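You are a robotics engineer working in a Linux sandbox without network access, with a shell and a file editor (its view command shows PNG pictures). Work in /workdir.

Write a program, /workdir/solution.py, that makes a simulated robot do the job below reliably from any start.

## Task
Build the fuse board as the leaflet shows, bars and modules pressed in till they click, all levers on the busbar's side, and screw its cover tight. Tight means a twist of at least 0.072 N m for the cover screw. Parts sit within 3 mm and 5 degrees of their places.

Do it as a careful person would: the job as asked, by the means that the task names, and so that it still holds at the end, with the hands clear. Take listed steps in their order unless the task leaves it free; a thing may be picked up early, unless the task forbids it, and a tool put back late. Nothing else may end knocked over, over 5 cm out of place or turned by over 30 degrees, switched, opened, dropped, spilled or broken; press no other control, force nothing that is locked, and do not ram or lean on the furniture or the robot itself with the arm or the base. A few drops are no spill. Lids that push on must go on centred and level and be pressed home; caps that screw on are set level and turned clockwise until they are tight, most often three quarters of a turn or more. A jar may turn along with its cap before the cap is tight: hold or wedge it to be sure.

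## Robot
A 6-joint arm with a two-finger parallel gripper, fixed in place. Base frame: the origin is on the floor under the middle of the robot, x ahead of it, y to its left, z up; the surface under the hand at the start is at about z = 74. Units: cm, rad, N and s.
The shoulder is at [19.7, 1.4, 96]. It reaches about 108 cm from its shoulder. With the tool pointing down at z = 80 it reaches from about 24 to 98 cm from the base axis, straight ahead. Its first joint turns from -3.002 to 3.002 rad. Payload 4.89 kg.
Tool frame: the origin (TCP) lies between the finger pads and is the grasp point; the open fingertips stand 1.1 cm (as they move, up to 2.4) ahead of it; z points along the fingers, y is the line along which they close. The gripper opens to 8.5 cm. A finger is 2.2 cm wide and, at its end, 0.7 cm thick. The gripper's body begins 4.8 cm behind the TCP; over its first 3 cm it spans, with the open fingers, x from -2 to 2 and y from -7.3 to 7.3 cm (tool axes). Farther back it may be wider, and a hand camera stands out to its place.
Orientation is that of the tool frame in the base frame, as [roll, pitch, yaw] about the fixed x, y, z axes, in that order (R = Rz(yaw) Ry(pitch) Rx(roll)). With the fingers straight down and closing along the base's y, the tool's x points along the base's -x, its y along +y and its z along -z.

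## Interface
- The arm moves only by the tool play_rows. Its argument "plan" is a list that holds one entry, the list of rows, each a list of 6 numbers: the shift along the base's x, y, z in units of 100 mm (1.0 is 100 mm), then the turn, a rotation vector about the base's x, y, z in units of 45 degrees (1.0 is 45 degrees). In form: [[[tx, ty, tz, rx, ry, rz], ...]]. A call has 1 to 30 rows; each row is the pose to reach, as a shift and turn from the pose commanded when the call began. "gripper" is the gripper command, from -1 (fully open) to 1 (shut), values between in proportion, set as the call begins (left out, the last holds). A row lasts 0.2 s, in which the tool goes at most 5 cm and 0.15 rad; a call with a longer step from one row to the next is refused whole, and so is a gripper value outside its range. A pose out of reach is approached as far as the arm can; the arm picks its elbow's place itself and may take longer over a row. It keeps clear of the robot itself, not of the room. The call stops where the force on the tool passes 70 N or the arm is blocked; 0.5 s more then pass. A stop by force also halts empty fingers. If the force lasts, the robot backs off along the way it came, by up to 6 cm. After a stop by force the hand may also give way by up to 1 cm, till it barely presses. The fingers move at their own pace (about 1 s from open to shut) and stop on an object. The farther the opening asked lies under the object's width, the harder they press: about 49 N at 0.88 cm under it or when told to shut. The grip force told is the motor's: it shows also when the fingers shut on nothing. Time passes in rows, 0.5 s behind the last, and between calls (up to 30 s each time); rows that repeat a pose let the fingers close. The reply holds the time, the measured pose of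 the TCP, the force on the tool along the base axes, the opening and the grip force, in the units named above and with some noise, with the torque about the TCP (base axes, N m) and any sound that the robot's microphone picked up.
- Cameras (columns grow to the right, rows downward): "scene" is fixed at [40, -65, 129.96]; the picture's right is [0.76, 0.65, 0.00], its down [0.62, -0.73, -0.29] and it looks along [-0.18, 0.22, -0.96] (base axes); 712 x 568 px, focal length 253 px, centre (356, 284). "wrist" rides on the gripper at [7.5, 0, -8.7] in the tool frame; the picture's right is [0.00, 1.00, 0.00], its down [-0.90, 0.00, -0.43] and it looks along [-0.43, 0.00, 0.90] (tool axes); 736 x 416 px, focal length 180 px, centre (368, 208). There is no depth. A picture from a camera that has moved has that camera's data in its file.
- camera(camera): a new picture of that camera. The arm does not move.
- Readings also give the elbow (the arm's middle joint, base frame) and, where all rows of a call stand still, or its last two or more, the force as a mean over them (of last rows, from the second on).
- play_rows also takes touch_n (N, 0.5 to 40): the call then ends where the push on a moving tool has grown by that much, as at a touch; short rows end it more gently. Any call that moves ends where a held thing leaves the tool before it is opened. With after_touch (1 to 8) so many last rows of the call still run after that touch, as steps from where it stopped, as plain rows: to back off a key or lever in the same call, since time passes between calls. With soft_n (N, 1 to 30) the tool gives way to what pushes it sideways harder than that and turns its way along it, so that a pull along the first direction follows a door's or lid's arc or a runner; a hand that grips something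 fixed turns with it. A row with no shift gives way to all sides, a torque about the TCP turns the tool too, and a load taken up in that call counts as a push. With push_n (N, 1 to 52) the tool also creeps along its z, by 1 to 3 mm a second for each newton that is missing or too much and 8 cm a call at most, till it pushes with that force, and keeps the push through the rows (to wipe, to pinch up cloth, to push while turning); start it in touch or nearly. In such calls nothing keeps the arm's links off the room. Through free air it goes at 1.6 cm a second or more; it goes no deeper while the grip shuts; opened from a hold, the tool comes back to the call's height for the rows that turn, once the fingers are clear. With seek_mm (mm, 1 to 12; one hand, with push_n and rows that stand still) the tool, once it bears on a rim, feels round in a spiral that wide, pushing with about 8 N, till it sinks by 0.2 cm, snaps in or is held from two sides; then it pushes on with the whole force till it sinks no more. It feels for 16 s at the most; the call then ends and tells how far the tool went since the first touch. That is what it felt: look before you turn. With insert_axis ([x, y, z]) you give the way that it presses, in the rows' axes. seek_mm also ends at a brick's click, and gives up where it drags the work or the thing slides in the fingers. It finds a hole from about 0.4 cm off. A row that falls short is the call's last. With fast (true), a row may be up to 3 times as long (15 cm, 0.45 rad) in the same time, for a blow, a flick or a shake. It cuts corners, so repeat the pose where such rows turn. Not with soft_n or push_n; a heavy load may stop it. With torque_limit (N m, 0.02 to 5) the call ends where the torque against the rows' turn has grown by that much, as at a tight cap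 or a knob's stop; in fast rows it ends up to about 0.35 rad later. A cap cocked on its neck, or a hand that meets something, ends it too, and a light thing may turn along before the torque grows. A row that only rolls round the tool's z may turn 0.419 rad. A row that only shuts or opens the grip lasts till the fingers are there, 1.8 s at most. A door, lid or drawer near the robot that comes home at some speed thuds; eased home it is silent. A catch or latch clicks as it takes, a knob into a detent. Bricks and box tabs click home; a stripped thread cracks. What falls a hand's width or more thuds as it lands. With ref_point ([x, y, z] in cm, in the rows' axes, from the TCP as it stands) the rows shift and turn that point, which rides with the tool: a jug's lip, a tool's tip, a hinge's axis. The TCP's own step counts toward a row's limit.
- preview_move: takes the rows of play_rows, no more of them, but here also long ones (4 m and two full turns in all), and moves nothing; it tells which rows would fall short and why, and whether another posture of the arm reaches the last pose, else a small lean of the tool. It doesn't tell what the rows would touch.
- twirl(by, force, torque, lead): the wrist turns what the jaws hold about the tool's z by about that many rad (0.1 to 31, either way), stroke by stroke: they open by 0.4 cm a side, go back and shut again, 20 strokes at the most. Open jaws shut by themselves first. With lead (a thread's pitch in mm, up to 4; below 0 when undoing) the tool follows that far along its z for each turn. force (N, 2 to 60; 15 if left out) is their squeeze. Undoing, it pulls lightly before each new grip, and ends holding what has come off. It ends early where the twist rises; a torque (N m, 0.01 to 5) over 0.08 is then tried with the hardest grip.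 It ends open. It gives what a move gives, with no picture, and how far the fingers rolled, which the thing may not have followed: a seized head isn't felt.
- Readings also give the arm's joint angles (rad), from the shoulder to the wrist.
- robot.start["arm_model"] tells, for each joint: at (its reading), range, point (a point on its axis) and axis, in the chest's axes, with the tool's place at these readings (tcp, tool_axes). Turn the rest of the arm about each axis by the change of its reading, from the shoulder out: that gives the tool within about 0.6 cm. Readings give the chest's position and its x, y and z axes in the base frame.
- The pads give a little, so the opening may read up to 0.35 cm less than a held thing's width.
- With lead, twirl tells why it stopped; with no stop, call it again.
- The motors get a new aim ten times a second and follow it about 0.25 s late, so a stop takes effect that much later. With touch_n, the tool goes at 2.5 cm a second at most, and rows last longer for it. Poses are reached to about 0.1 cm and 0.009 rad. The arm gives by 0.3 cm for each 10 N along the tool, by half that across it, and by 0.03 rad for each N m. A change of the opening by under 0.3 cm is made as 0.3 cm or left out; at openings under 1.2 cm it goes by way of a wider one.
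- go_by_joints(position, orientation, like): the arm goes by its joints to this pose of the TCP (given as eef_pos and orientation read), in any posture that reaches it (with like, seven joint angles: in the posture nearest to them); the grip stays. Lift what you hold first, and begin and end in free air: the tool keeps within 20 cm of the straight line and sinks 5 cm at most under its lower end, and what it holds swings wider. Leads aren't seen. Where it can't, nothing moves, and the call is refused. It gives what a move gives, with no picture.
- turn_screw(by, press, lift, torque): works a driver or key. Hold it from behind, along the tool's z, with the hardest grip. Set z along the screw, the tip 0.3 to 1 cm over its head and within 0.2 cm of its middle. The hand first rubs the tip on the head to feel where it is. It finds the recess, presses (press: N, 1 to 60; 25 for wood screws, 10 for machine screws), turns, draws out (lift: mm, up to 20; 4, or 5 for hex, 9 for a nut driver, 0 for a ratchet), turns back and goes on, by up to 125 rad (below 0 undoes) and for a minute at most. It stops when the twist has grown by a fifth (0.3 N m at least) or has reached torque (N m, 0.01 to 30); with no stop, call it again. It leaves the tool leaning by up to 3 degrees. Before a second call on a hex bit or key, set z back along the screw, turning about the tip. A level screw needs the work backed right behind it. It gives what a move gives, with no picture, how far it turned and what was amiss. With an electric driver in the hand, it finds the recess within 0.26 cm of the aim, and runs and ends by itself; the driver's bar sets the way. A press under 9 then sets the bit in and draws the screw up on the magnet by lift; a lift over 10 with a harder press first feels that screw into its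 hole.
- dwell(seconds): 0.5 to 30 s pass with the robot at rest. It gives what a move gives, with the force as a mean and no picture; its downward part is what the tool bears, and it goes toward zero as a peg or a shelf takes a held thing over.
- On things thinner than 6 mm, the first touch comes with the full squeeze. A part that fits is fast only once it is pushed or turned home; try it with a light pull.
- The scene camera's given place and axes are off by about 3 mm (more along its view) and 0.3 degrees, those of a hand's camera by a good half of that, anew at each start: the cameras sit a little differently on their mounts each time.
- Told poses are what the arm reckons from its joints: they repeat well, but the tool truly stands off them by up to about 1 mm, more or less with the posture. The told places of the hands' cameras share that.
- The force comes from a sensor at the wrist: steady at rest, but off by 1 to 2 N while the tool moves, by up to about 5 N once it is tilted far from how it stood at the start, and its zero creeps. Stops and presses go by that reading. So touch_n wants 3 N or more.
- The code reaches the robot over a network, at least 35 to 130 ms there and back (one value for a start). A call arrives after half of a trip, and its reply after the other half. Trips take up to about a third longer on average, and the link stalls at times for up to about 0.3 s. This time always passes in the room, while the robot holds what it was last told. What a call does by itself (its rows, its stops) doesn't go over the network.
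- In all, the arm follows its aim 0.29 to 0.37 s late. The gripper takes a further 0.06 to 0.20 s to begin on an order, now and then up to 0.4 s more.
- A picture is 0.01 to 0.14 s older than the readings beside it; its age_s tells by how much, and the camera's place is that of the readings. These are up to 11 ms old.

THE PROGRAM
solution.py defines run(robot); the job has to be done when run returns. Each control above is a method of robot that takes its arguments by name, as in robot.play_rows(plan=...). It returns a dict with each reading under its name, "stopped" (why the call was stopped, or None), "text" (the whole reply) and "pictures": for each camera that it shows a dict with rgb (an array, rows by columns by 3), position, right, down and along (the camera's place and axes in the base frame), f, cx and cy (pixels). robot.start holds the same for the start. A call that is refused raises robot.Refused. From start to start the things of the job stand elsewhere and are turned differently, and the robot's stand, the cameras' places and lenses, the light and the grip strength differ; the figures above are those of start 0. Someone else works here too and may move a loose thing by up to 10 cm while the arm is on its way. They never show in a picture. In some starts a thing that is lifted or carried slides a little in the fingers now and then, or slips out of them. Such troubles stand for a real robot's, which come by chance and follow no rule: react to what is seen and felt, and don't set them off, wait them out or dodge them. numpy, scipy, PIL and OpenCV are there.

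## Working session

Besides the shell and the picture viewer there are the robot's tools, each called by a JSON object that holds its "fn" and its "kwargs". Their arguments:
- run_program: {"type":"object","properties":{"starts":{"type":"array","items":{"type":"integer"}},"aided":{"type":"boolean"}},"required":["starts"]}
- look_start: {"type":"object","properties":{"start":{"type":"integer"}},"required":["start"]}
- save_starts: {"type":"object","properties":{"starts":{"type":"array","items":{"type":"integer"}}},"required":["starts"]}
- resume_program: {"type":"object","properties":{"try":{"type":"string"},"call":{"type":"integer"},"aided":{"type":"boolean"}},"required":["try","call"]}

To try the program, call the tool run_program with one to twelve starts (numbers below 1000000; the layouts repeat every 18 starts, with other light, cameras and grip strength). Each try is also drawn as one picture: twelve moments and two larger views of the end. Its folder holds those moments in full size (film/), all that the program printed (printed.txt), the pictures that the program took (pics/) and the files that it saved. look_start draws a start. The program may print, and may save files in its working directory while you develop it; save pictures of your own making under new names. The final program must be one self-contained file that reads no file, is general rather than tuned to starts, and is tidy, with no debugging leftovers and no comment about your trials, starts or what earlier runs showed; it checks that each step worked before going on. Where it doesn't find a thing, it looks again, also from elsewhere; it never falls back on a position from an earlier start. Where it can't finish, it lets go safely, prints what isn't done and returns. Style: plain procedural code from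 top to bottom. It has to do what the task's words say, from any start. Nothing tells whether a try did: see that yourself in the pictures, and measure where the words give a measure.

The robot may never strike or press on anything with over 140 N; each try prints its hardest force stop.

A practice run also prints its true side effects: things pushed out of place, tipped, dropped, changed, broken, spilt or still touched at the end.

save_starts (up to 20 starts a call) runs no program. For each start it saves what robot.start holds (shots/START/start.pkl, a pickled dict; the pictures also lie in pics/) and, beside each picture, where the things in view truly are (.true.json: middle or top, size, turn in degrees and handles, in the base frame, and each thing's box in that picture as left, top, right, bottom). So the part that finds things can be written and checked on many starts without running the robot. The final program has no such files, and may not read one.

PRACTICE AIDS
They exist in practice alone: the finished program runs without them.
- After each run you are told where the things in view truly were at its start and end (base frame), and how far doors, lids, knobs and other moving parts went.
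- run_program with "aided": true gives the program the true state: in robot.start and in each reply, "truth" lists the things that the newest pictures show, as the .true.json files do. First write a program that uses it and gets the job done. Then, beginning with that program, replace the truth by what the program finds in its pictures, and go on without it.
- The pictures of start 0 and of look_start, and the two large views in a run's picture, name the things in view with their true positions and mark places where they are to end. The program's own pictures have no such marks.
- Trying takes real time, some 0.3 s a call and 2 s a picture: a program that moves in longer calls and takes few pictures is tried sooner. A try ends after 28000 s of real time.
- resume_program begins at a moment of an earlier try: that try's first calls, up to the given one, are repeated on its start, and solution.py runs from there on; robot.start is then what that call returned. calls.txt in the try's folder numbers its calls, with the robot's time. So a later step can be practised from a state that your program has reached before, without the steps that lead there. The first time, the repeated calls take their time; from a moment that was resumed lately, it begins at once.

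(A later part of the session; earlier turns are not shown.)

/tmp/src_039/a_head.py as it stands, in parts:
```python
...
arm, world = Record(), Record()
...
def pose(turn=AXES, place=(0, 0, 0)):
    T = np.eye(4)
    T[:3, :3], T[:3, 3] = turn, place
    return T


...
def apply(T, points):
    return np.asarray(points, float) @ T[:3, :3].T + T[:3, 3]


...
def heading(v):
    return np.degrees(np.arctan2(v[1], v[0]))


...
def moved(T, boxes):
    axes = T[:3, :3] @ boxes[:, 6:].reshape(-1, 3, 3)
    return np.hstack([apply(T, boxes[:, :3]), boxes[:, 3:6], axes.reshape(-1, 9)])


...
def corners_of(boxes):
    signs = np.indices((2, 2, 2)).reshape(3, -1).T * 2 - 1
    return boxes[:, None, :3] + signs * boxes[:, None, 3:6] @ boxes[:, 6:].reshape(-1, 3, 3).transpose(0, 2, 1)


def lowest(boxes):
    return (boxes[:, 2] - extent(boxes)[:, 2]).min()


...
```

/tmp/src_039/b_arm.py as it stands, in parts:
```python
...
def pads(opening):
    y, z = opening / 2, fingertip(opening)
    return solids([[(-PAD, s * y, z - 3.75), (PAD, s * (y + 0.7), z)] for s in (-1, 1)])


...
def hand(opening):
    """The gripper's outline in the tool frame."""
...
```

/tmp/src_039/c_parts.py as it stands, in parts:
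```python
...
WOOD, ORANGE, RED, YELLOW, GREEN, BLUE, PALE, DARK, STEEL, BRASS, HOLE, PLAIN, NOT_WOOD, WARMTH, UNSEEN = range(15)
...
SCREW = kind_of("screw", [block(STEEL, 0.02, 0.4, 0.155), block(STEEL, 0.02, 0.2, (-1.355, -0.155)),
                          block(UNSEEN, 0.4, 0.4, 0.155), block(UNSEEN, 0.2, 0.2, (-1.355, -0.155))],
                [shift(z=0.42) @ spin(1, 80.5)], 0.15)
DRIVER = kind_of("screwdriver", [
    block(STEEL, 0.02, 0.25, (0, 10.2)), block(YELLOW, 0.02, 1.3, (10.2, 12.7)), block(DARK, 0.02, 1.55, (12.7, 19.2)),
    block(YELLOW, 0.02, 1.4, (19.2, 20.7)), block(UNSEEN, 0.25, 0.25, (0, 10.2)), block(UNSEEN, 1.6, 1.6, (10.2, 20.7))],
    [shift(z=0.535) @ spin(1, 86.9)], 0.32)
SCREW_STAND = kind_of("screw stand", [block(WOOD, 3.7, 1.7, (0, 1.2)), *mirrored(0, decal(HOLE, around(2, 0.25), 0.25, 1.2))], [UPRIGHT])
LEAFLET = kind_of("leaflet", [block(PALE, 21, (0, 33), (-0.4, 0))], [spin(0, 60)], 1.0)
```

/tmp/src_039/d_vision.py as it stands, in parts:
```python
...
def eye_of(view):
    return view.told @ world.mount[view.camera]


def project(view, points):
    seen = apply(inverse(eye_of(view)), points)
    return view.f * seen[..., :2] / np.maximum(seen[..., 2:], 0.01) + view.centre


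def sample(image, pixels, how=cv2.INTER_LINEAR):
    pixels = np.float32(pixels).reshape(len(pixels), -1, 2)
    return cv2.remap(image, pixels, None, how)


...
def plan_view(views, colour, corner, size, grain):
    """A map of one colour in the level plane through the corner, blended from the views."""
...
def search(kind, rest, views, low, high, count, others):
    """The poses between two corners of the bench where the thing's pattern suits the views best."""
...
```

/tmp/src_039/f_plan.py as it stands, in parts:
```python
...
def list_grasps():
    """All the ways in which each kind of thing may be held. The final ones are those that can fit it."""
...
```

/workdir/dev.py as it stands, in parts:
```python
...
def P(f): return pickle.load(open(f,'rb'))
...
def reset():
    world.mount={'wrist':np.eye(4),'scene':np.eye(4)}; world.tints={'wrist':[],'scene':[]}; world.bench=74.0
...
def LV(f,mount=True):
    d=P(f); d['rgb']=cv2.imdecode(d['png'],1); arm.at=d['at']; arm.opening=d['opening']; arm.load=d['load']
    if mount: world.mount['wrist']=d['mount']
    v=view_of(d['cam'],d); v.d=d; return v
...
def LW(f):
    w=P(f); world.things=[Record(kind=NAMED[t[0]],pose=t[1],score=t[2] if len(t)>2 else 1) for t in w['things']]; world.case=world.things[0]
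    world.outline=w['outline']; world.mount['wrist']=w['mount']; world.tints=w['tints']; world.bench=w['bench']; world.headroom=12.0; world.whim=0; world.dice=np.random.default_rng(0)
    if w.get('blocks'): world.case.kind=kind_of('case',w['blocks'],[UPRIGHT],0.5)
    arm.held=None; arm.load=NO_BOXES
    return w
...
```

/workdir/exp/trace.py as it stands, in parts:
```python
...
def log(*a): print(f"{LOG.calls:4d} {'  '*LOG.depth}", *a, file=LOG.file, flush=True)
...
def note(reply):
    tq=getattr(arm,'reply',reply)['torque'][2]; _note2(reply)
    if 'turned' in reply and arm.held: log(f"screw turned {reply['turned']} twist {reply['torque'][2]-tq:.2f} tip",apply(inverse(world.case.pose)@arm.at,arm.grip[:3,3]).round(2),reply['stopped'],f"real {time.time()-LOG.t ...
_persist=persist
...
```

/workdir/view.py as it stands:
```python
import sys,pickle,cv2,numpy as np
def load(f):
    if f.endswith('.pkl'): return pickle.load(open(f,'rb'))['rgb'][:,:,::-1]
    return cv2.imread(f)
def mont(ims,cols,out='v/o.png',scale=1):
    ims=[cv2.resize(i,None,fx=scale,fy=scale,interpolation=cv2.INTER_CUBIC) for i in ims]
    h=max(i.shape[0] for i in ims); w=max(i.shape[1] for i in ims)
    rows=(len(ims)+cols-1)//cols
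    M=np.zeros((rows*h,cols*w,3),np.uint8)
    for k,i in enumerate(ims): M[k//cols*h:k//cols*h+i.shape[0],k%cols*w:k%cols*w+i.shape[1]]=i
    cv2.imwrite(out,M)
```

```bash
cd /workdir && for s in 74 79 80 83; do echo == $s; grep -E "screw turned|stands_twist|swivel|drive|head_shows|seat screw|DONE screw|DONE  " runs/041_start$s/log.txt | sed 's/  */ /g; s/the twist has grown/TW/; s/the bit has found no recess/NOREC/; s/screw turned/T/; s/real [0-9]*//; s/ view [0-9]*//' | cut -c1-90 | head -48; done
```

```text
== 74
 39 find screwdriver [(0.38, [74.1, -11.5])]
 44 survey DONE t 129  cpu 41
 943 seat screw h -0.19 off [-0.07 0.04]
 949 head_shows True
 949 install DONE screw t 1999  cpu 88
 996 seat screw h 0.06 off [0.04 0. ]
1002 head_shows True
1002 install DONE screw t 2110  cpu 89
1006 find screwdriver [(0.6, [74.2, -11.3])]
1006 confirm screwdriver True [ 74.19 -11.34 74.54] yaw 39.9 up [-1. 0. 0.05] 
1006 plan screwdriver last False w 3.26 back [-1. 0. 0.] open 4.9/4.9 to [ 21.02 -63.67 74
1009 refit screwdriver True 0.55 moved [-0. 0.] 0.2 
1018 pick screwdriver w 3.32 grip 46.8
1030 find screwdriver [(0.63, [21.0, -63.9])]
1030 confirm screwdriver True [ 21.04 -63.91 74.54] yaw 15.4 up [-1. 0. 0.05] 
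1030 plan screwdriver last True w 3.26 back [-0.52 0. 0.86] open 4.9/4.9 to [ 68.97 -43.28
1033 refit screwdriver True 0.56 moved [-0.06 0.23] 0.8 
1040 pick screwdriver w 3.35 grip 46.9
1057 swivel tip [ 0.06 -0.14 17.92] lean 0.2 len 16.47 w 3.25
1060 T 8.709 twist -0.02 tip [11.61 -0.2 9.17] None 
1063 T 15.097 twist 0.01 tip [11.63 -0.27 9.23] None 
1067 T 12.985 twist -0.21 tip [11.77 -0.03 8.53] TW 
1071 T 0.035 twist 0.02 tip [11.75 -0. 8.54] TW 
1083 swivel tip [ 0.36 -0.12 18.67] lean 1.2 len 17.22 w 3.19
1088 T 0.035 twist -0.02 tip [11.62 -0.29 7.77] TW 
1089 stands_twist False -0.02 F [0.1 0.5 0.6] stopped in row 5: the torque grew by the amo
1099 swivel tip [ 0.15 -0.14 18.66] lean 0.5 len 17.21 w 3.19
1102 T 0.035 twist 0.02 tip [11.71 -0.1 7.79] TW 
1103 stands_twist False 0.01 F [0.5 0. 0.2] stopped in row 5: the torque grew by the amoun
1111 swivel tip [ 0.15 -0.07 18.67] lean 0.5 len 17.22 w 3.19
1114 T 0.035 twist 0.01 tip [11.73 -0.04 7.78] TW 
1115 stands_twist False -0.03 F [0.5 0.1 0.7] stopped in row 7: the torque grew by the amo
1125 swivel tip [ 0.2 -0.11 18.66] lean 0.7 len 17.21 w 3.19
1128 T 0.82 twist -0.01 tip [11.74 -0.12 7.79] TW 
1129 stands_twist False -0.02 F [ 0.3 -0.1 0. ] stopped in row 6: the torque grew by the a
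1132 drive TROUBLE a screw did not get tight
1151 swivel tip [ 8.46 -0.05 16.21] lean 29.8 len 17.01 w 3.19
1166 head_shows True
1168 head_shows True
1170 find screwdriver [(0.59, [21.1, -63.8])]
1170 confirm screwdriver True [ 21.14 -63.8 74.54] yaw 14.0 up [-1. 0. 0.05] 
1170 plan screwdriver last True w 3.26 back [-0.52 0. 0.86] open 4.9/4.9 to [ 68.98 -43.29
1173 refit screwdriver True 0.61 moved [-0.06 0.26] 1.4 
1180 pick screwdriver w 3.35 grip 47.0
1196 swivel tip [ 0.03 -0.07 17.99] lean 0.1 len 16.54 w 3.25
1200 T 0.035 twist 0.05 tip [11.77 -0.09 7.8 ] TW 
1201 stands_twist False 0.02 F [0.1 0.2 1.1] stopped in row 6: the torque grew by the amou
1209 swivel tip [ 0.18 -0.03 18.01] lean 0.6 len 16.56 w 3.25
== 79
 46 find screwdriver [(0.25, [66.4, -4.9])]
 69 survey DONE t 194  cpu 45
 748 find screwdriver [(0.26, [65.9, -4.7])]
 750 find screwdriver [(0.35, [65.9, -4.7])]
 750 confirm screwdriver True [65.89 -4.67 74.54] yaw 43.8 up [-1. 0. 0.05] 
 834 seat screw h -0.19 off [0. 0.07]
 840 head_shows True
 840 install DONE screw t 1714  cpu 69
 885 seat screw h -0.10 off [ 0.03 -0.05]
 891 head_shows True
 891 install DONE screw t 1824  cpu 70
 895 find screwdriver [(0.34, [66.4, -5.1])]
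 895 confirm screwdriver True [66.4 -5.11 74.54] yaw 46.1 up [-1. 0. 0.05] 
 895 plan screwdriver last False w 3.26 back [-1. 0. 0.] open 4.2/4.9 to [ 65.84 -17.95 74
 898 refit screwdriver True 0.44 moved [-0.59 0.64] 3.1 
 898 pick TROUBLE the screwdriver is no longer where it was seen
 898 tighten TROUBLE the screwdriver is no longer where it was seen
 903 head_shows True
 905 head_shows True
 907 find screwdriver [(0.37, [66.1, -4.6])]
 907 confirm screwdriver True [66.05 -4.57 74.54] yaw 44.1 up [-1. 0. 0.05] 
 907 plan screwdriver last False w 3.26 back [-0.97 0. 0.26] open 4.2/4.9 to [ 65.84 -17.9
 910 refit screwdriver True 0.49 moved [-0.08 0.08] 0.5 
 919 pick screwdriver w 3.37 grip 43.2
 931 find screwdriver [(0.3, [65.8, -18.3])]
 931 confirm screwdriver True [ 65.79 -18.32 74.54] yaw 60.2 up [-1. 0. 0.05] 
 931 plan screwdriver last True w 3.26 back [-0.52 0. 0.86] open 4.9/4.9 to [ 61.69 -40.43
 934 refit screwdriver True 0.48 moved [-0.29 0.17] 0.7 
 941 pick screwdriver w 3.44 grip 43.4
 967 swivel tip [ 0.27 -0.09 17.83] lean 0.9 len 16.39 w 3.33
 970 T 1.065 twist -0.01 tip [11.67 -0.16 8.83] None 
 974 T 0.716 twist 0.00 tip [11.71 -0.4 8.78] None 
 983 swivel tip [ 0.24 -0.04 17.87] lean 0.9 len 16.43 w 3.29
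 986 T 12.531 twist -0.02 tip [11.78 -0.36 8.7 ] None 
 990 T 13.387 twist 0.00 tip [11.77 -0.51 8.35] None 
 993 T 7.261 twist -0.18 tip [11.65 -0.03 7.76] TW 
 993 stands_twist True -0.18 F [-0.9 -0.1 -0.5] TW
 996 drive done
1014 swivel tip [ 0.25 0.06 17.84] lean 0.9 len 16.40 w 3.26
1019 T 14.975 twist 0.00 tip [-11.59 0.13 8.63] None 
1022 T 13.736 twist 0.00 tip [-11.6 0.12 8.34] None 
1025 T 8.901 twist -0.23 tip [-11.72 0.22 7.82] TW 
1025 stands_twist True -0.23 F [-1.9 0.1 1.3] TW
1028 drive done
1059 swivel tip [ 8.48 -0.04 15.19] lean 31.7 len 16.16 w 3.15
1070 tighten DONE t 2553  cpu 75
1072 find screwdriver [(0.38, [65.3, -18.0])]
1072 confirm screwdriver True [ 65.33 -17.98 74.54] yaw 57.4 up [-1. 0. 0.05] 
== 80
 43 find screwdriver [(0.44, [70.4, -17.1])]
 47 survey DONE t 141  cpu 42
 783 seat screw h -0.18 off [0.07 0.01]
 789 head_shows True
 789 install DONE screw t 1645  cpu 70
 846 seat screw h 0.00 off [0.03 0.08]
 852 head_shows True
 852 install DONE screw t 1772  cpu 71
 856 find screwdriver [(0.59, [70.2, -17.3])]
 856 confirm screwdriver True [ 70.16 -17.26 74.54] yaw 50.4 up [-1. 0. 0.05] 
 856 plan screwdriver last False w 3.26 back [-1. 0. 0.] open 4.2/4.9 to [ 70.01 -29.34 74
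 859 refit screwdriver True 0.46 moved [-0.1 0.08] 0.5 
 866 pick screwdriver w 3.36 grip 43.1
 878 find screwdriver [(0.68, [70.0, -29.3])]
 878 confirm screwdriver True [ 70.04 -29.29 74.54] yaw 89.8 up [-1. 0. 0.05] 
 878 plan screwdriver last True w 3.26 back [-0.52 0. 0.86] open 4.9/4.9 to [ 62.32 -50.37
 882 refit screwdriver True 0.58 moved [ 0. -0.] 0.6 
 890 pick screwdriver w 3.36 grip 42.1
 909 swivel tip [-0.14 0.19 18.06] lean -0.5 len 16.61 w 3.33
 912 T 8.412 twist -0.02 tip [12.02 -0.09 8.7 ] None 
 917 T 16.005 twist -0.02 tip [12.03 -0.14 8.42] None 
 922 T 12.165 twist -0.21 tip [11.8 -0.03 7.74] TW 
 922 stands_twist True -0.21 F [-0.4 0.9 1.3] TW
 925 drive done
 931 swivel tip [-0.03 0.16 18.02] lean -0.1 len 16.57 w 3.25
 934 T 13.195 twist 0.02 tip [-11.67 0.16 8.11] None 
 938 T 3.613 twist -0.01 tip [-11.73 0.17 7.43] TW 
 939 stands_twist False -0.04 F [0.1 1.1 0.1] stopped in row 25: the torque grew by the am
 944 T 0.035 twist 0.03 tip [-11.61 0.24 7.36] TW 
 945 stands_twist False 0.10 F [-1. 1. 0.] stopped in row 13: the torque grew by the amoun
 965 swivel tip [-0.02 0.1 18.38] lean -0.1 len 16.93 w 3.19
 968 T 0.297 twist -0.02 tip [-11.61 0.13 6.76] TW 
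 971 drive TROUBLE a screw did not get tight
== 83
 43 find screwdriver [(0.4, [72.5, -12.8])]
 48 survey DONE t 145  cpu 43
 915 seat screw h -0.17 off [-0.07 -0.01]
 921 head_shows True
 921 install DONE screw t 1936  cpu 75
 927 find screwdriver [(0.49, [72.3, -13.0]), (0.05, [72.2, 4.3])]
 929 find screwdriver [(0.64, [72.4, -13.0])]
 929 confirm screwdriver True [ 72.35 -12.98 74.54] yaw 40.9 up [-1. 0. 0.05] 
 974 seat screw h -0.17 off [ 0.02 -0.06]
 980 head_shows True
 980 install DONE screw t 2079  cpu 77
 984 find screwdriver [(0.63, [72.4, -13.0])]
 984 confirm screwdriver True [ 72.35 -12.98 74.54] yaw 41.0 up [-1. 0. 0.05] 
 984 plan screwdriver last False w 3.26 back [-1. 0. 0.] open 4.9/4.9 to [ 21. -63.65 74.5
 987 refit screwdriver True 0.54 moved [ 0.07 -0.08] 0.4 
 994 pick screwdriver w 3.31 grip 71.9
1007 find screwdriver [(0.61, [21.1, -63.7])]
1007 confirm screwdriver True [ 21.06 -63.72 74.54] yaw 15.1 up [-1. 0. 0.05] 
1007 plan screwdriver last True w 3.26 back [-0.52 0. 0.86] open 4.9/4.9 to [ 67.97 -40.49
1010 refit screwdriver True 0.44 moved [-0.04 0.14] 0.4 
1017 pick screwdriver w 3.37 grip 71.4
1033 swivel tip [ 0.05 -0.12 17.95] lean 0.2 len 16.50 w 3.2
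1036 T 0.698 twist -0.01 tip [11.51 -0.05 8.75] None 
1044 swivel tip [ 0.11 -0.12 17.96] lean 0.4 len 16.51 w 3.2
1047 T 11.03 twist -0.01 tip [11.48 -0.03 8.56] None 
1050 T 14.19 twist 0.00 tip [11.46 -0.05 8.39] None 
1053 T 8.552 twist -0.01 tip [11.41 -0.03 7.77] TW 
1054 stands_twist False 0.00 F [-0.2 1.1 0.6] stopped in row 6: the torque grew by the amo
1057 T 0.035 twist 0.02 tip [11.55 -0.13 7.76] TW 
1058 stands_twist False 0.00 F [0.1 1.6 1.1] stopped in row 6: the torque grew by the amou
1066 swivel tip [ 0.17 -0.08 17.92] lean 0.6 len 16.47 w 3.2
1071 T 0.035 twist 0.00 tip [11.48 -0.11 7.81] TW 
1072 stands_twist False 0.00 F [-0.5 0.4 1.6] stopped in row 7: the torque grew by the amo
1080 swivel tip [ 0.15 -0.09 17.92] lean 0.5 len 16.47 w 3.2
1084 T 0.035 twist 0.01 tip [11.48 -0.1 7.78] TW 
1085 stands_twist False 0.00 F [-0.1 1.4 2.3] stopped in row 6: the torque grew by the amo
1093 swivel tip [ 0.14 -0.09 17.91] lean 0.5 len 16.46 w 3.2
1097 T 0.035 twist 0.00 tip [11.54 -0.11 7.79] TW 
1098 stands_twist False 0.00 F [-0.2 0.9 1.2] stopped in row 5: the torque grew by the amo
1101 drive TROUBLE a screw did not get tight
1125 swivel tip [ 8.47 -0.06 15.51] lean 31.1 len 16.42 w 3.17
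1141 head_shows True
1143 head_shows False
1258 head_shows True
1260 head_shows True
1262 find screwdriver [(0.54, [20.8, -63.6])]
1262 confirm screwdriver True [ 20.78 -63.56 74.54] yaw 13.0 up [-1. 0. 0.05] err [-0.05 -
1262 plan screwdriver last True w 3.26 back [-0.52 0. 0.86] open 4.9/4.9 to [ 67.99 -40.47
```

```bash
cd /workdir && cat > t23.py <<'E'
from dev import *
import re
ims=[]
for d in sorted(glob.glob('runs/041_*')):
    for l in open(d+'/log.txt'):
        m=re.search(r'(\d+)\s+head_shows (\w+) view (\d+)',l)
        if not m: continue
        v=LV(f"{d}/view_{int(m.group(3)):03d}.pkl"); T=v.d['things'][0][1]
        p=min((apply(T,(x,0,8.2)) for x in (11.7,-11.7)),key=lambda p:np.linalg.norm(p-eye_of(v)[:3,3]))
        steps=np.arange(-1.2,1.21,0.025)
        im=np.uint8(np.clip(sample(v.rgb,project(v,p+np.stack(np.broadcast_arrays(steps,steps[:,None],0),-1)),cv2.INTER_CUBIC),0,255))[:,:,::-1].copy()
        cv2.putText(im,f"{d[-2:]} {m.group(1)} {m.group(2)[0]}",(1,10),0,.38,(0,0,255)); ims.append(im)
mont(ims,8)
E
python3 t23.py
```

```text
(no output)
```

View /workdir/v/o.png

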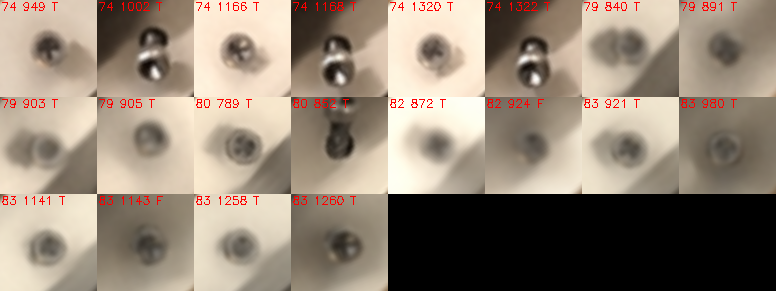

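```bash
cd /workdir && for s in 72 74 79 80 82 83; do echo == $s; awk '/DONE cover/{f=1} f' runs/041_start$s/log.txt | grep -E " tap |pick screw |seat|last True w 0.8|refit case" | sed 's/  */ /g; s/ F .*//; s/ open.*//; s/view.*moved//; s/err.*//' | awk '/ tap /{n++; if(n<14) printf "%s%s%s%s ", $3,$5,$6" ",$7; next} {if(n) print ""; n=0; print}' | grep -v "refit case" | cut -c1-330 | head -14; done
cat > t24.py <<'E'
from dev import *
list_grasps()
for g in SCREW.grasps:
    if g.final: print(np.round(-g.pose[:3,2],2), 'lowest finger rel. head centre',round(lowest(moved(g.pose,hand(0.8))),2), round(lowest(moved(g.pose,hand(1.4))),2), corners_of(moved(g.pose,pads(0.8)))[0][[1,5]].round(2).tolist())
E
python3 t24.py
```

```text
== 72
 738 pick screw w 0.88 grip 43.8
 751 plan screw last True w 0.8 back [-0.38 -0. 0.92]
 763 pick screw w 0.88 grip 43.9
TROUBLEscrewslipped out 
 769 seat TROUBLE the screw slipped out of the fingers
 899 pick screw w 0.88 grip 44.0
 912 plan screw last True w 0.8 back [-0.38 -0. 0.92]
 924 pick screw w 0.88 grip 43.3
1.14[11.590.07 9.85] 1.23[11.62-0.02 9.93] 1.17[11.590.08 9.87] 1.29[11.72-0.07 9.99] 1.29[11.760.15 9.99] 1.17[11.530.06 9.87] 1.29[11.840.03 9.99] 1.31[11.71-0.17 10.01] 1.28[11.720.28 9.98] 1.29[11.5-0.1 9.99] 1.17[11.550.1 9.87] 1.30[11.84-0.04 10. 1.31[11.890.14 10.01] 
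1022 seat TROUBLE the screw did not go into its place
1038 plan screw last True w 0.8 back [-0.38 -0. 0.92]
1051 pick screw w 0.88 grip 43.4
1.33[11.720.03 10.03] 1.18[11.71-0.12 9.87] 1.31[11.690.09 10. 1.17[11.75-0.1 9.86] 1.32[11.730.11 10.01] 1.30[11.58-0.03 9.99] 1.20[11.78-0.09 9.9 1.21[11.7-0.19 9.9 1.33[11.750.21 10.02] 1.28[11.55-0.16 9.97] 1.31[11.550.08 10. 1.32[11.93-0.12 10.01] 1.30[11.940.11 9.99] 
1150 seat TROUBLE the screw did not go into its place
== 74
 913 pick screw w 0.87 grip 46.6
 925 plan screw last True w 0.8 back [-0.38 -0. 0.92]
 937 pick screw w 0.87 grip 46.7
-0.19[11.630.03 8.51] 
 943 seat screw h -0.19 off [-0.07 0.04]
 963 pick screw w 0.87 grip 47.1
 975 plan screw last True w 0.8 back [-0.38 -0. 0.92]
 987 pick screw w 0.87 grip 46.9
0.06[-11.660. 8.76] 
 996 seat screw h 0.06 off [0.04 0. ]
== 79
 762 pick screw w 0.89 grip 42.5
 774 plan screw last True w 0.8 back [-0.38 -0. 0.92]
 803 pick screw w 0.89 grip 42.9
 815 plan screw last True w 0.8 back [-0.38 -0. 0.92]
 827 pick screw w 0.89 grip 43.0
-0.19[11.70.07 8.51] 
 834 seat screw h -0.19 off [0. 0.07]
 854 pick screw w 0.93 grip 42.8
 866 plan screw last True w 0.8 back [-0.38 -0. 0.92]
 879 pick screw w 0.89 grip 42.5
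-0.10[-11.67-0.05 8.6 
 885 seat screw h -0.10 off [ 0.03 -0.05]
== 80
 764 plan screw last True w 0.8 back [-0.38 -0. 0.92]
 776 pick screw w 0.87 grip 43.0
-0.18[11.760.02 8.53] 
 783 seat screw h -0.18 off [0.07 0.01]
 803 pick screw w 0.87 grip 42.8
 815 plan screw last True w 0.8 back [-0.38 -0. 0.92]
 827 pick screw w 0.87 grip 42.9
0.39[-11.740.03 9.09] 0.39[-11.83-0.08 9.1 0.39[-11.840.05 9.1 0.40[-11.72-0.06 9.11] 0.00[-11.670.08 8.7 
 846 seat screw h 0.00 off [0.03 0.08]
== 82
 846 plan screw last True w 0.8 back [-0.38 -0. 0.92]
 859 pick screw w 0.84 grip 47.3
-0.24[11.680.07 8.47] 
 866 seat screw h -0.24 off [-0.02 0.07]
 887 pick screw w 0.88 grip 46.9
 900 plan screw last True w 0.8 back [-0.38 -0. 0.92]
 912 pick screw w 0.88 grip 46.7
-0.23[-11.690.06 8.47] 
 918 seat screw h -0.23 off [-0.01 0.06]
== 83
 894 plan screw last True w 0.8 back [-0.38 -0. 0.92]
 906 pick screw w 0.88 grip 71.6
0.08[11.730.05 8.78] -0.17[1.164e+01 -1.000e-02 
 915 seat screw h -0.17 off [-0.07 -0.01]
 941 pick screw w 0.88 grip 71.4
 954 plan screw last True w 0.8 back [-0.38 -0. 0.92]
 967 pick screw w 0.88 grip 71.4
-0.17[-11.69-0.06 8.53] 
 974 seat screw h -0.17 off [ 0.02 -0.06]
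[-0.38 -0.    0.92] lowest finger rel. head centre -0.86 -0.86 [[0.38, -1.1, -0.01], [-1.65, -1.1, -0.86]]
[-0.48 -0.    0.88] lowest finger rel. head centre -1.06 -1.06 [[0.38, -1.1, -0.01], [-1.55, -1.1, -1.06]]
[-0.28 -0.    0.96] lowest finger rel. head centre -0.64 -0.64 [[0.38, -1.1, -0.01], [-1.73, -1.1, -0.64]]
```

```bash
cd /workdir && ./lg 041_start78 95 205 150 | grep -v "grip\b" | head -24; echo; ./lg 041_start73 60 135 150 | head -24
```

```text
 95 tap 0.46 at [-1.86 -6.07 3.71] F [ 0.3 -0.4 0.4]
 98 tap 0.13 at [-1.82 -6.47 3.38] F [0.1 0.1 1.2]
 104 . [ 53.31 -45.87 80.46] F [-2.11 0.64 18.45] w 1.2 None ['heard: snap']
 105 press True z 6.46
 105 seat busbar h -0.04 off [-0.01 0.12]
 109 install DONE busbar t 290 real 385 cpu 49
 111 confirm neutral bar True view 30 [ 16.58 -68.18 74.6 ] yaw 178.3 up [0. 1. 0.] err [0.02 0.04 0. ] tyaw 179.0 tilt 90
 111 plan neutral bar last False w 2.4 back [-0. 1. 0.] open 4.0/4.0 to [ 73.3 -26.84 74.6 ] yaw -15.0 up [0. 1. 0.] q [-0.6 0.8 1.4 2.2 1.6 -0.3]
 114 refit neutral bar True 0.87 view 31 moved [-0.01 0. ] 0.1 err [0.01 0.04 0. ] tyaw 179.0 tilt 90
 126 touch 0.27 over aim; z 3.65 F [-0.1 0.5 1.3]
 126 put TROUBLE the neutral bar did not come down on the bench
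 126 install TROUBLE the neutral bar did not come down on the bench
 133 touch 0.58 over aim; z 2.56 F [0.1 0.9 0.7]
 139 recover done
 142 confirm case True view 34 [ 55.91 -52.05 74. ] yaw -141.6 up [0. 0. 1.] err [ 0.01 -0.05 0. ] tyaw -141.0 tilt 0
 144 confirm neutral bar True view 35 [ 16.54 -68.2 74.6 ] yaw 178.3 up [0. 1. 0.] err [-0.02 0.12 0. ] tyaw 178.0 tilt 90
 144 plan neutral bar last False w 2.4 back [-0. 1. 0.] open 4.0/4.0 to [ 73.59 -26.96 74.6 ] yaw -30.0 up [0. 1. 0.] q [-0.6 0.8 1.4 2.2 1.6 -0.1]
 147 refit neutral bar True 0.86 view 36 moved [ 0.03 -0.02] 0.5 err [0.02 0.1 0. ] tyaw 178.0 tilt 90
 159 touch 0.29 over aim; z 3.67 F [1.2 0.8 0.7]
 159 put TROUBLE the neutral bar did not come down on the bench
 159 install TROUBLE the neutral bar did not come down on the bench
 166 touch 0.58 over aim; z 2.56 F [-0.3 -0.1 0.7]
 172 recover done
 175 confirm case True view 39 [ 55.91 -52.01 74. ] yaw -141.5 up [0. 0. 1.] err [ 0.01 -0.01 0. ] tyaw -141.0 tilt 0

 60 recover done
 62 confirm case True view 23 [ 58.78 -36.46 74. ] yaw 144.7 up [0. 0. 1.] err [-0.02 -0.06 0. ] tyaw 145.0 tilt 0
 64 confirm busbar True view 24 [ 39.61 -29.65 74.6 ] yaw -125.7 up [0. 1. 0.] err [2.06 2.91 0. ] tyaw -127.0 tilt 90
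 64 plan busbar last False w 2.6 back [-0.5 0.87 0. ] open 4.2/4.2 to [ 14.65 -52.75 81.5 ] yaw -75.0 up [-1. 0. 0.] q [-1.2 0.7 2. 2.5 2.6 -1.4]
 67 refit busbar True 0.53 view 25 moved [ 0.11 -0.07] 0.6 err [2.17 2.85 0. ] tyaw -127.0 tilt 90
 74 pick busbar w 2.61 grip 46.2
 77 grip [0.46, 0.52] view 26 changed [ 0.02 -0. 0. ] 0.0 err [-0.02 0.07 3.62] tyaw -83.0 tilt 89
 79 touch 2.82 over aim; z 11.81 F [ 1.6 -0.3 5.9]
 79 put TROUBLE the busbar did not come down on the bench
 79 install TROUBLE the busbar did not come down on the bench
 83 grip [0.46, 0.54] view 27 changed [0.07 0.02 0. ] 0.0 err [ 2.29 2.96 -0.02] tyaw -127.0 tilt 90
 86 touch 0.57 over aim; z 2.81 F [ 1.3 -0.4 1.9]
 92 recover done
 94 confirm case True view 28 [ 58.81 -36.44 74. ] yaw 144.7 up [0. 0. 1.] err [ 0.01 -0.04 0. ] tyaw 145.0 tilt 0
 96 confirm busbar True view 29 [ 37.42 -32.78 74.6 ] yaw -127.4 up [0. 1. 0.] err [-0.01 -0.09 0. ] tyaw -127.0 tilt 90
 96 plan busbar last False w 2.6 back [-0.5 0.87 0. ] open 4.2/4.2 to [ 14.65 -52.75 81.5 ] yaw -75.0 up [-1. 0. 0.] q [-1.2 0.7 2. 2.5 2.6 -1.4]
 99 refit busbar True 0.76 view 30 moved [0.01 0.05] 0.4 err [-0. -0.05 0. ] tyaw -127.0 tilt 90
 106 pick busbar w 2.61 grip 45.2
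 109 grip [0.72, 0.84] view 31 changed [-0. -0. 0.] 0.0 err [-0. 0.04 -0.01] tyaw -111.0 tilt 90
 112 touch 0.57 over aim; z 8.21 F [ 1.8 -0.4 6. ]
 119 confirm busbar True view 32 [ 14.61 -52.92 81.5 ] yaw -75.4 up [-1. 0. 0.] err [ 0.03 -0.08 0. ] tyaw 105.0 tilt 90
 119 plan busbar last True w 1.2 back [0. 0. 1.] open 2.8/2.1 to [ 64.09 -32.09 77.25] yaw -35.3 up [0. 0. 1.] q [-0.7 0.6 1.6 2.3 1.6 -0.1]
 122 refit busbar True 0.77 view 33 moved [ 0.03 -0.03] 0.6 err [ 0.05 -0.12 0. ] tyaw 105.0 tilt 90
 130 pick busbar w 1.19 grip 45.7
```

```bash
cd /workdir && ./lg 041_start73 578 640 140 | head -24; echo;  ./lg 041_start81 290 367 140 | head -16; grep -E "find green" runs/041_start75/log.txt | sed 's/  */ /g' | cut -c1-150 | head -12
```

```text
 579 install DONE blue lever breaker t 1275 real 1124 cpu 74
 581 confirm green lever breaker True view 83 [ 28.52 -41.75 74. ] yaw -131.9 up [0. 0. 1.] err [ 0.02 -0.05 -0.03] tyaw -132.0 tilt 0
 581 plan green lever breaker last True w 4.44 back [0. 0. 1.] open 6.0/6.0 to [ 63.14 -39.53 76.5 ] yaw 144.8 up [0. 0. 1.] q [-0.8 0.7 1.5
 584 refit green lever breaker True 0.8 view 84 moved [-0.03 -0. ] 0.1 err [-0. -0.06 -0.03] tyaw -132.0 tilt 0
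 591 . [ 28.84 -41.34 83.32] F [-1.8 0.7 2.1] w 3.14 stopped in row 5: the held thing left the tool; the commanded pose is now the measured 
 591 pick green lever breaker w 3.14 grip 1.8
 593 install TROUBLE the green lever breaker slipped out of the fingers
 600 confirm green lever breaker False view 88 [ 63.18 -39.71 74. ] yaw -132.0 up [0. 0. 1.] err [-16.22 -5.71 -7.22] tyaw 156.0 tilt 12
 601 . [ 60.98 -55.29 88.93] F [-1. 0.2 -0.7] w 0.0 stopped in row 13: the held thing left the tool; the commanded pose is now the measured 
 601 confirm TROUBLE the arm was stopped on its way: stopped in row 13: the held thing left the tool; the commanded pose is now the measured
 601 recover TROUBLE the arm was stopped on its way: stopped in row 13: the held thing left the tool; the commanded pose is now the measured
 602 recover done
 604 confirm case False view 89 [ 58.77 -36.44 74. ] yaw 144.8 up [0. 0. 1.] err [-0.03 -0.04 0. ] tyaw 145.0 tilt 0

 291 refit cable entry True 0.67 view 44 moved [-0.04 -0.06] 0.1 err [-0.07 -0.07 0. ] tyaw -112.0 tilt 0
 298 pick cable entry w 1.39 grip 70.0
 299 . [ 63.99 -31.22 90.69] F [-0.6 0.6 0. ] w 0.0 stopped in row 10: the held thing left the tool; the commanded pose is now the measured 
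 299 install TROUBLE the arm was stopped on its way: stopped in row 10: the held thing left the tool; the commanded pose is now the measured
 300 . [ 63.99 -31.22 90.7 ] F [-0.68 0.26 0.17] w 0.0 None ['heard: thud, thud, thud']
 306 confirm cable entry False view 47 [ 63.97 -31.21 74. ] yaw 67.9 up [0. 0. 1.] err [-1.53 24.79 -4. ] tyaw -138.0 tilt 0
 308 confirm cable entry False view 48 [ 63.97 -31.21 74. ] yaw 67.9 up [0. 0. 1.] err [-1.53 24.79 -4. ] tyaw -138.0 tilt 0
 335 confirm cable entry False view 61 [ 63.97 -31.21 74. ] yaw 67.9 up [0. 0. 1.] err [-1.53 24.79 -4. ] tyaw -138.0 tilt 0
 337 confirm cable entry False view 62 [ 63.97 -31.21 74. ] yaw 67.9 up [0. 0. 1.] err [-1.53 24.79 -4. ] tyaw -138.0 tilt 0
 340 confirm cable entry False view 63 [ 63.97 -31.21 74. ] yaw 67.9 up [0. 0. 1.] err [-1.53 24.79 -4. ] tyaw -138.0 tilt 0
 343 confirm cable entry True view 64 [81.29 13.25 74.69] yaw -136.2 up [0. 1. 0.] err [14.61 70.47 -5.01] tyaw -138.0 tilt 0
 343 recover done
 345 confirm case True view 65 [ 63.26 -44.6 74. ] yaw -137.8 up [0. 0. 1.] err [-0.04 0. 0. ] tyaw -138.0 tilt 0
 347 confirm cable entry False view 66 [81.29 13.25 74.69] yaw -136.2 up [0. 1. 0.] err [14.61 70.47 -5.01] tyaw -138.0 tilt 0
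 353 confirm cable entry False view 69 [81.29 13.25 74.69] yaw -136.2 up [0. 1. 0.] err [14.61 70.47 -5.01] tyaw -138.0 tilt 0
 355 confirm cable entry True view 70 [95.28 8.71 74. ] yaw 135.9 up [0. 0. 1.] err [29.78 64.71 -4. ] tyaw -138.0 tilt 0
 37 find green lever breaker [(0.37, [38.9, -67.0])]
 728 find green lever breaker [(0.87, [39.0, -67.0])]
 777 find green lever breaker []
 829 find green lever breaker [(0.08, [73.7, -83.9])]
 832 find green lever breaker [(0.06, [69.8, -90.4])]
 852 find green lever breaker [(0.09, [73.6, -85.5])]
 855 find green lever breaker []
 906 find green lever breaker [(0.07, [72.9, -86.6])]
 908 find green lever breaker []
 929 find green lever breaker [(0.07, [73.1, -85.5])]
 932 find green lever breaker [(0.06, [72.5, -88.5])]
 985 find green lever breaker []
```

```bash
cd /workdir && cat > t25.py <<'E'
from dev import *
ims=[]
for s in (75,78):
    d=f'runs/041_start{s}'; w=LW(sorted(glob.glob(d+'/state_*'))[0])
    views=[LV(f) for f in sorted(glob.glob(d+'/view_*'))[:17]]
    low=np.array([-5,-115.]); g=0.25; size=(500,560)
    for v in views: v.shades=[np.uint8(np.clip(v.rgb[...,k],0,255)) for k in (2,1,0)]
    im=np.uint8(255*np.dstack([plan_view(views,k,np.r_[low,74.5],size,g) for k in range(3)])).copy()
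    cv2.polylines(im,[np.int32((world.outline-low)/g)],True,(0,0,255),1)
    for t in world.things:
        cv2.polylines(im,[cv2.convexHull(np.int32((corners_of(moved(t.pose,t.kind.bulk)).reshape(-1,3)[:,:2]-low)/g))],True,(255,0,255),1)
    print([(t.kind.name,t.pose[:2,3].round(1).tolist(),round(t.score,2)) for t in world.things if t.kind in (LEAFLET,DRIVER,SCREW_STAND,SCREW)])
    ims.append(im)
mont(ims,2)
E
python3 t25.py; grep -E "fingers missed" -B7 runs/041_start7[479]/log.txt | grep -E "confirm|refit|plan|touch" | sed 's/  */ /g; s/runs.041_start//; s/.log.txt//' | cut -c1-150
```

```text
[('leaflet', [77.9, -67.4], np.float64(0.16)), ('screwdriver', [77.2, -22.4], np.float64(0.31)), ('screw stand', [81.2, -9.8], np.float64(0.38)), ('screw', [93.2, -5.0], np.float64(0.48))]
[('leaflet', [98.2, -38.9], np.float64(0.09)), ('screwdriver', [65.5, -19.7], np.float64(0.39)), ('screw stand', [67.1, -9.9], np.float64(0.41)), ('screw', [71.4, -2.9], np.float64(0.44)), ('screw', [49.2, -24.6], np.float64(0.42))]
74- 79 confirm neutral bar True view 23 [ 31.16 -58.75 74.6 ] yaw -112.0 up [0. 1. 0.] err [-0.07 0.01 0. ] tyaw -112.0 tilt 90
74- 79 plan neutral bar last False w 2.4 back [-0.26 0.97 0. ] open 4.0/4.0 to [89.32 16.18 74.6 ] yaw -15.0 up [0. 1. 0.] q [0. 1. 1.2 2.4 1.6 0.3]
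74- 82 refit neutral bar True 0.8 view 24 moved [-0.03 -0.01] 0.3 err [-0.1 0. 0. ] tyaw -112.0 tilt 90
77- 139 confirm neutral bar True view 34 [ 23.22 -56.63 74.6 ] yaw 86.1 up [0. 1. 0.] err [ 0.03 -0.01 0. ] tyaw 86.0 tilt 90
77- 139 plan neutral bar last False w 2.4 back [-0. 1. 0.] open 4.0/4.0 to [ 64. -36.21 74.6 ] yaw 180.0 up [0. 1. 0.] q [-0.7 0.7 1.6 2.3 1.6 -0.7]
77- 142 refit neutral bar True 0.73 view 35 moved [0.11 0.02] 0.2 err [0.15 0. 0. ] tyaw 86.0 tilt 90
79- 767 touch 0.57 over aim; z 2.47 F [-1.5 -0.5 0. ]
79- 774 confirm screw True view 100 [ 75.18 -13.57 74.42] yaw -74.9 up [-0.99 0. 0.17] 
79- 774 plan screw last True w 0.8 back [-0.38 -0. 0.92] open 2.4/1.4 to [ 48.32 -42.19 82.7 ] yaw 37.6 up [0. 0. 1.] q [-1.2 0.5 1.8 2.2 1.2 -1.9]
79- 777 refit screw True 0.33 view 101 moved [0. 0.] 0.0 
79- 783 touch 0.36 over aim; z 2.24 F [0.9 0.3 2.6]
```

View /workdir/v/o.png

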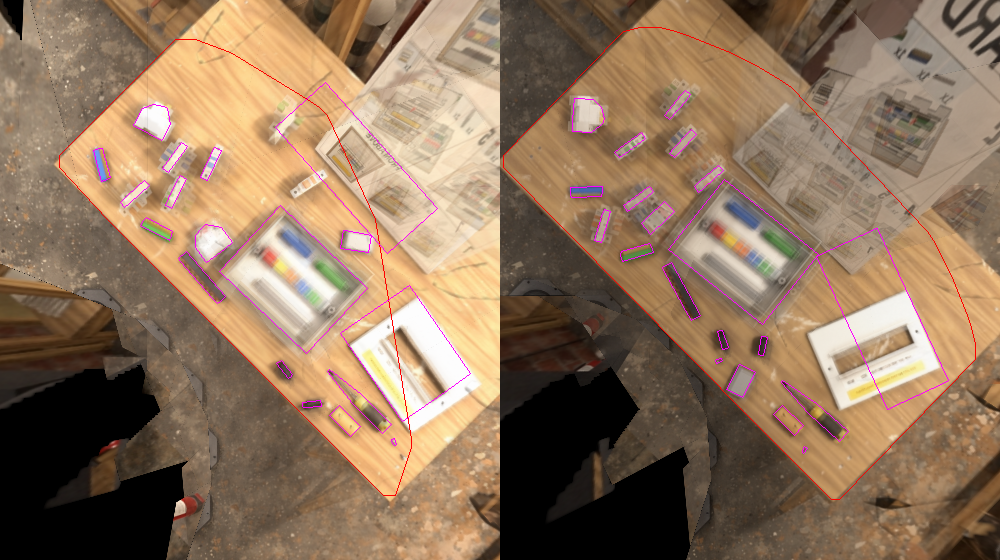

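```bash
cd /workdir && ls runs | grep -E "^02[1-8]" | tr '\n' ' '; ls runs/025_start4[0-9] | head -12 | tr '\n' ' '; cat > t26.py <<'E'
from dev import *
import json
for dr in sorted(glob.glob('runs/02[45]_*'),key=lambda d:int(d.split('start')[1])%18):
    w=P(dr+'/world.pkl'); n=int(dr.split('start')[1])%18
    lf=[t for t in w['things'] if t[0]=='leaflet'][0]; out=f"{n} {dr[5:]} {apply(lf[1],LEAFLET.middle).round(1)} yaw {heading(lf[1][:3,0]):.0f} s {lf[2] if len(lf)>2 else 0:.2f}"
    for d2 in glob.glob('runs/041_*')+glob.glob('runs/033_*'):
        if int(d2.split('start')[1])%18==n:
            w=P(sorted(glob.glob(d2+'/state_*'))[0]); lf=[t for t in w['things'] if t[0]=='leaflet'][0]
            out+=f" | {d2[-2:]} {apply(lf[1],LEAFLET.middle).round(1)} yaw {heading(lf[1][:3,0]):.0f} s {lf[2]:.2f} n {len(w['things'])}"
    tr=[q for f in glob.glob(f'shots/{n}/pics/*.true.json') for q in (lambda j: j if isinstance(j,list) else j.get('things',[]))(json.load(open(f))) if 'leaflet' in q['name']]
    print(out, [(q.get('centre'),q.get('yaw')) for q in tr][:1])
E
python3 t26.py
```

```text
021_start18 021_start19 021_start20 021_start21 021_start22 021_start23 021_start24 021_start25 021_start26 022_start23 022_start27 022_start28 022_start29 022_start30 022_start31 022_start32 022_start33 022_start34 022_start35 023_start4 024_start36 024_start37 024_start38 024_start39 024_start40 024_start41 025_start42 025_start43 025_start44 025_start45 025_start46 025_start47 025_start48 025_start49 025_start50 025_start51 025_start52 025_start53 026_start40 026_start43 027_start43 028_start43 runs/025_start42: calls.txt film film.png log.txt pics printed.txt solution.py start.pkl state_0039.pkl view_001.pkl view_002.pkl 0 024_start36 [ 81.  -70.3  88.4] yaw -131 s 0.00 | 72 [ 81.1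 -70.1  88.4] yaw -132 s 0.54 n 21 | 54 [ 81.  -70.3  88.4] yaw -132 s 0.42 n 21 []
1 024_start37 [ -0.9 -67.9  88.4] yaw 103 s 0.00 | 73 [ 81.  -57.5  88.4] yaw -133 s 0.46 n 21 []
2 024_start38 [ 81.2 -55.8  88.4] yaw -131 s 0.00 | 74 [ 81.2 -55.7  88.4] yaw -131 s 0.50 n 21 []
3 024_start39 [ 93.9 -68.3  88.4] yaw -131 s 0.00 | 75 [ 84.2 -73.   88.4] yaw -132 s 0.16 n 18 []
4 024_start40 [ 86.1 -63.6  88.4] yaw -134 s 0.00 | 76 [ 85.  -62.4  88.4] yaw -138 s 0.36 n 21 | 58 [ 85.9 -62.4  88.4] yaw -138 s 0.40 n 21 []
5 024_start41 [ 70.4 -73.1  88.4] yaw -135 s 0.00 | 77 [ 70.6 -72.9  88.4] yaw -134 s 0.42 n 20 []
6 025_start42 [ 73.9 -66.9  88.4] yaw -135 s 0.55 | 78 [ 90.6 -35.3  88.4] yaw 65 s 0.09 n 20 []
7 025_start43 [ 82.  -50.1  88.4] yaw -132 s 0.29 | 79 [ 82.1 -49.9  88.4] yaw -130 s 0.39 n 21 | 61 [ 82.4 -49.8  88.4] yaw -129 s 0.35 n 21 []
8 025_start44 [ 71.3 -64.3  88.4] yaw -137 s 0.41 | 80 [ 71.6 -64.3  88.4] yaw -136 s 0.31 n 21 []
9 025_start45 [ 83.5 -61.6  88.4] yaw -134 s 0.55 | 81 [ 82.8 -62.2  88.4] yaw -134 s 0.38 n 21 []
10 025_start46 [ 79.6 -72.3  88.4] yaw -137 s 0.48 | 82 [ 80.6 -73.6  88.4] yaw -135 s 0.22 n 21 []
11 025_start47 [ 85.7 -60.3  88.4] yaw -134 s 0.48 | 83 [ 85.5 -60.5  88.4] yaw -134 s 0.40 n 21 | 65 [ 85.3 -60.8  88.4] yaw -134 s 0.44 n 21 []
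12 025_start48 [ 83.8 -69.6  88.4] yaw -136 s 0.33 []
13 025_start49 [ 88.  -33.6  88.4] yaw -137 s 0.37 []
14 025_start50 [ 81.6 -56.6  88.4] yaw -134 s 0.22 []
15 025_start51 [ 90.6 -50.3  88.4] yaw -139 s 0.39 []
16 025_start52 [ 75.5 -62.5  88.4] yaw -130 s 0.31 []
17 025_start53 [ 64.5 -69.9  88.4] yaw -148 s 0.45 []
```

```bash
cd /workdir && cat >> dev.py <<'E'
import re as _re
def surveys(pat=('runs/02[45]_*','runs/033_*','runs/04[1-9]_*','runs/0[5-9][0-9]_*')):
    """loads each run's survey views into world.views; yields dir and the saved world"""
    for dr in sorted(sum((glob.glob('/workdir/'+p) for p in pat),[])):
        st=sorted(glob.glob(dr+'/state_00*'))
        if not st or not glob.glob(dr+'/view_010*'): continue
        reset(); w=LW(st[0]); arm.base=w.get('base',arm.base)
        world.views=[]
        for f in sorted(glob.glob(dr+'/view_*'))[:26]:
            d=P(f)
            if d['position'][2]-74>28 and d['along'][2]<-0.7 and d['position'][2]-74>33: world.views.append(LV(f,False))
        yield dr,w
E
cat > t27.py <<'E'
from dev import *
ims=[]
for dr,w in surveys(('runs/041_start7[58]','runs/041_start82','runs/025_start50')):
    n=int(dr.split('start')[1])%18
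    T=[t for t in P(glob.glob(f'runs/02[45]_start{36+n}')[0]+'/world.pkl')['things'] if t[0]=='leaflet'][0][1]
    print(dr,len(world.views),[round(v.told[2,3]-74) for v in world.views])
    pts=apply(T,np.stack(np.broadcast_arrays(np.arange(-30,30,.25),np.arange(40,-6,-.25)[:,None],0),-1))
    for ch in (None,PALE,PLAIN):
        tot=0;ws=1e-6
        for v in world.views:
            px=project(v,pts); wt=sample(np.float32(v.weight>0),px)*(((eye_of(v)[:3,3]-T[:3,3])@T[:3,2])>8)
            tot=tot+(sample(v.rgb,px) if ch is None else sample(v.shades[ch],px)[...,None]*np.ones(3))*wt[...,None]; ws=ws+wt
        ims.append(np.uint8(np.clip(tot/ws[...,None],0,255))[:,:,::-1].copy())
mont(ims,3)
E
python3 t27.py
```

```text
/workdir/runs/041_start75 11 [34, 34, 34, 34, 34, 34, 34, 34, 34, 34, 34]
/workdir/runs/041_start78 15 [34, 34, 34, 34, 34, 34, 34, 34, 34, 34, 34, 34, 34, 33, 33]
/workdir/runs/041_start82 12 [34, 34, 34, 34, 34, 34, 34, 34, 34, 34, 34, 34]
```

View /workdir/v/o.png

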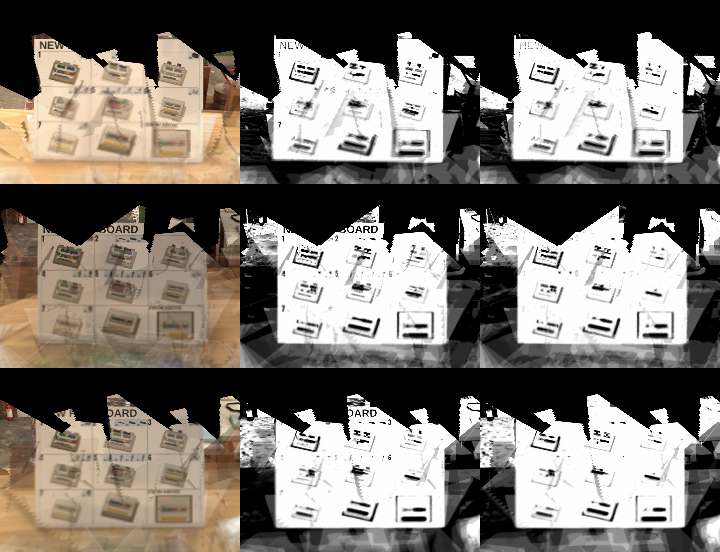

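```bash
cd /workdir && ls runs/041_start78/pics | head -5; ls runs/041_start78/pics | wc -l; cat runs/041_start78/pics/000_scene.json | head -c 600; echo; grep -E "find (leaflet|case|cover)" runs/041_start7[58]/log.txt | head -12 | sed 's/  */ /g'; head -c 700 starts.txt
```

```text
000_scene.json
000_scene.png
000_wrist.json
000_wrist.png
004_wrist.json
90
{"position": [40.0, -65.0, 145.95], "right": [0.9946, 0.104, 0.0], "down": [0.1013, -0.9691, -0.2248], "along": [-0.0234, 0.2236, -0.9744], "f": 299.4, "cx": 356.0, "cy": 284.0, "age_s": 0.023}
runs/041_start75/log.txt: 11 find case [(0.37, [68.2, -45.0])]
runs/041_start75/log.txt: 11 find leaflet [(0.26, [84.3, -60.3])]
runs/041_start75/log.txt: 23 find case [(0.26, [68.5, -45.0])]
runs/041_start75/log.txt: 37 find leaflet [(0.16, [77.9, -67.4])]
runs/041_start75/log.txt: 37 find cover [(0.25, [96.4, -26.6])]
runs/041_start75/log.txt: 466 find case [(0.38, [68.3, -45.1])]
runs/041_start75/log.txt: 627 find case [(0.38, [68.3, -45.1])]
runs/041_start78/log.txt: 14 find case [(0.44, [56.1, -52.0])]
runs/041_start78/log.txt: 14 find leaflet [(0.17, [97.1, -49.3])]
runs/041_start78/log.txt: 26 find case [(0.4, [55.8, -52.1])]
runs/041_start78/log.txt: 41 find leaflet [(0.09, [98.2, -38.9])]
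runs/041_start78/log.txt: 41 find cover [(0.06, [94.8, -11.7])]
=== start 0 [24.64, -51.23, 99.78] [3.14, 0.0, 3.142] scene [ 40.   -65.   129.96] [-0.1844  0.2178 -0.9584] 253.4 (568, 712, 3) wrist f 179.8 (416, 736, 3) [0.0, 0.01, 95.99]
   fuse board case [63.1, -48.6, 77.7] [30.0, 22.4, 7.4] 126.0 0 
   cable entry [54.0, -28.2, 75.7] [4.6, 1.4, 3.4] -23.0 0 
   cable entry [68.0, -10.4, 75.7] [4.6, 1.4, 3.4] 38.0 0 
   fuse board cover [85.8, -29.3, 75.3] [26.8, 20.8, 2.6] -132.0 0 
   earth bar [20.3, -69.7, 74.6] [8.0, 1.2, 2.5] 73.0 90 
   neutral bar [14.8, -64.8, 74.6] [8.0, 1.2, 2.5] 39.0 90 
   busbar [45.0, -35.2, 75.3] [15.0, 1.2, 2.6] -138.0 0 
   main switch [32.8, -51.8, 75.8] [3.6, 8.2, 7.8] 105.0 90 
   earth leakage switch [32.7, -86.
```

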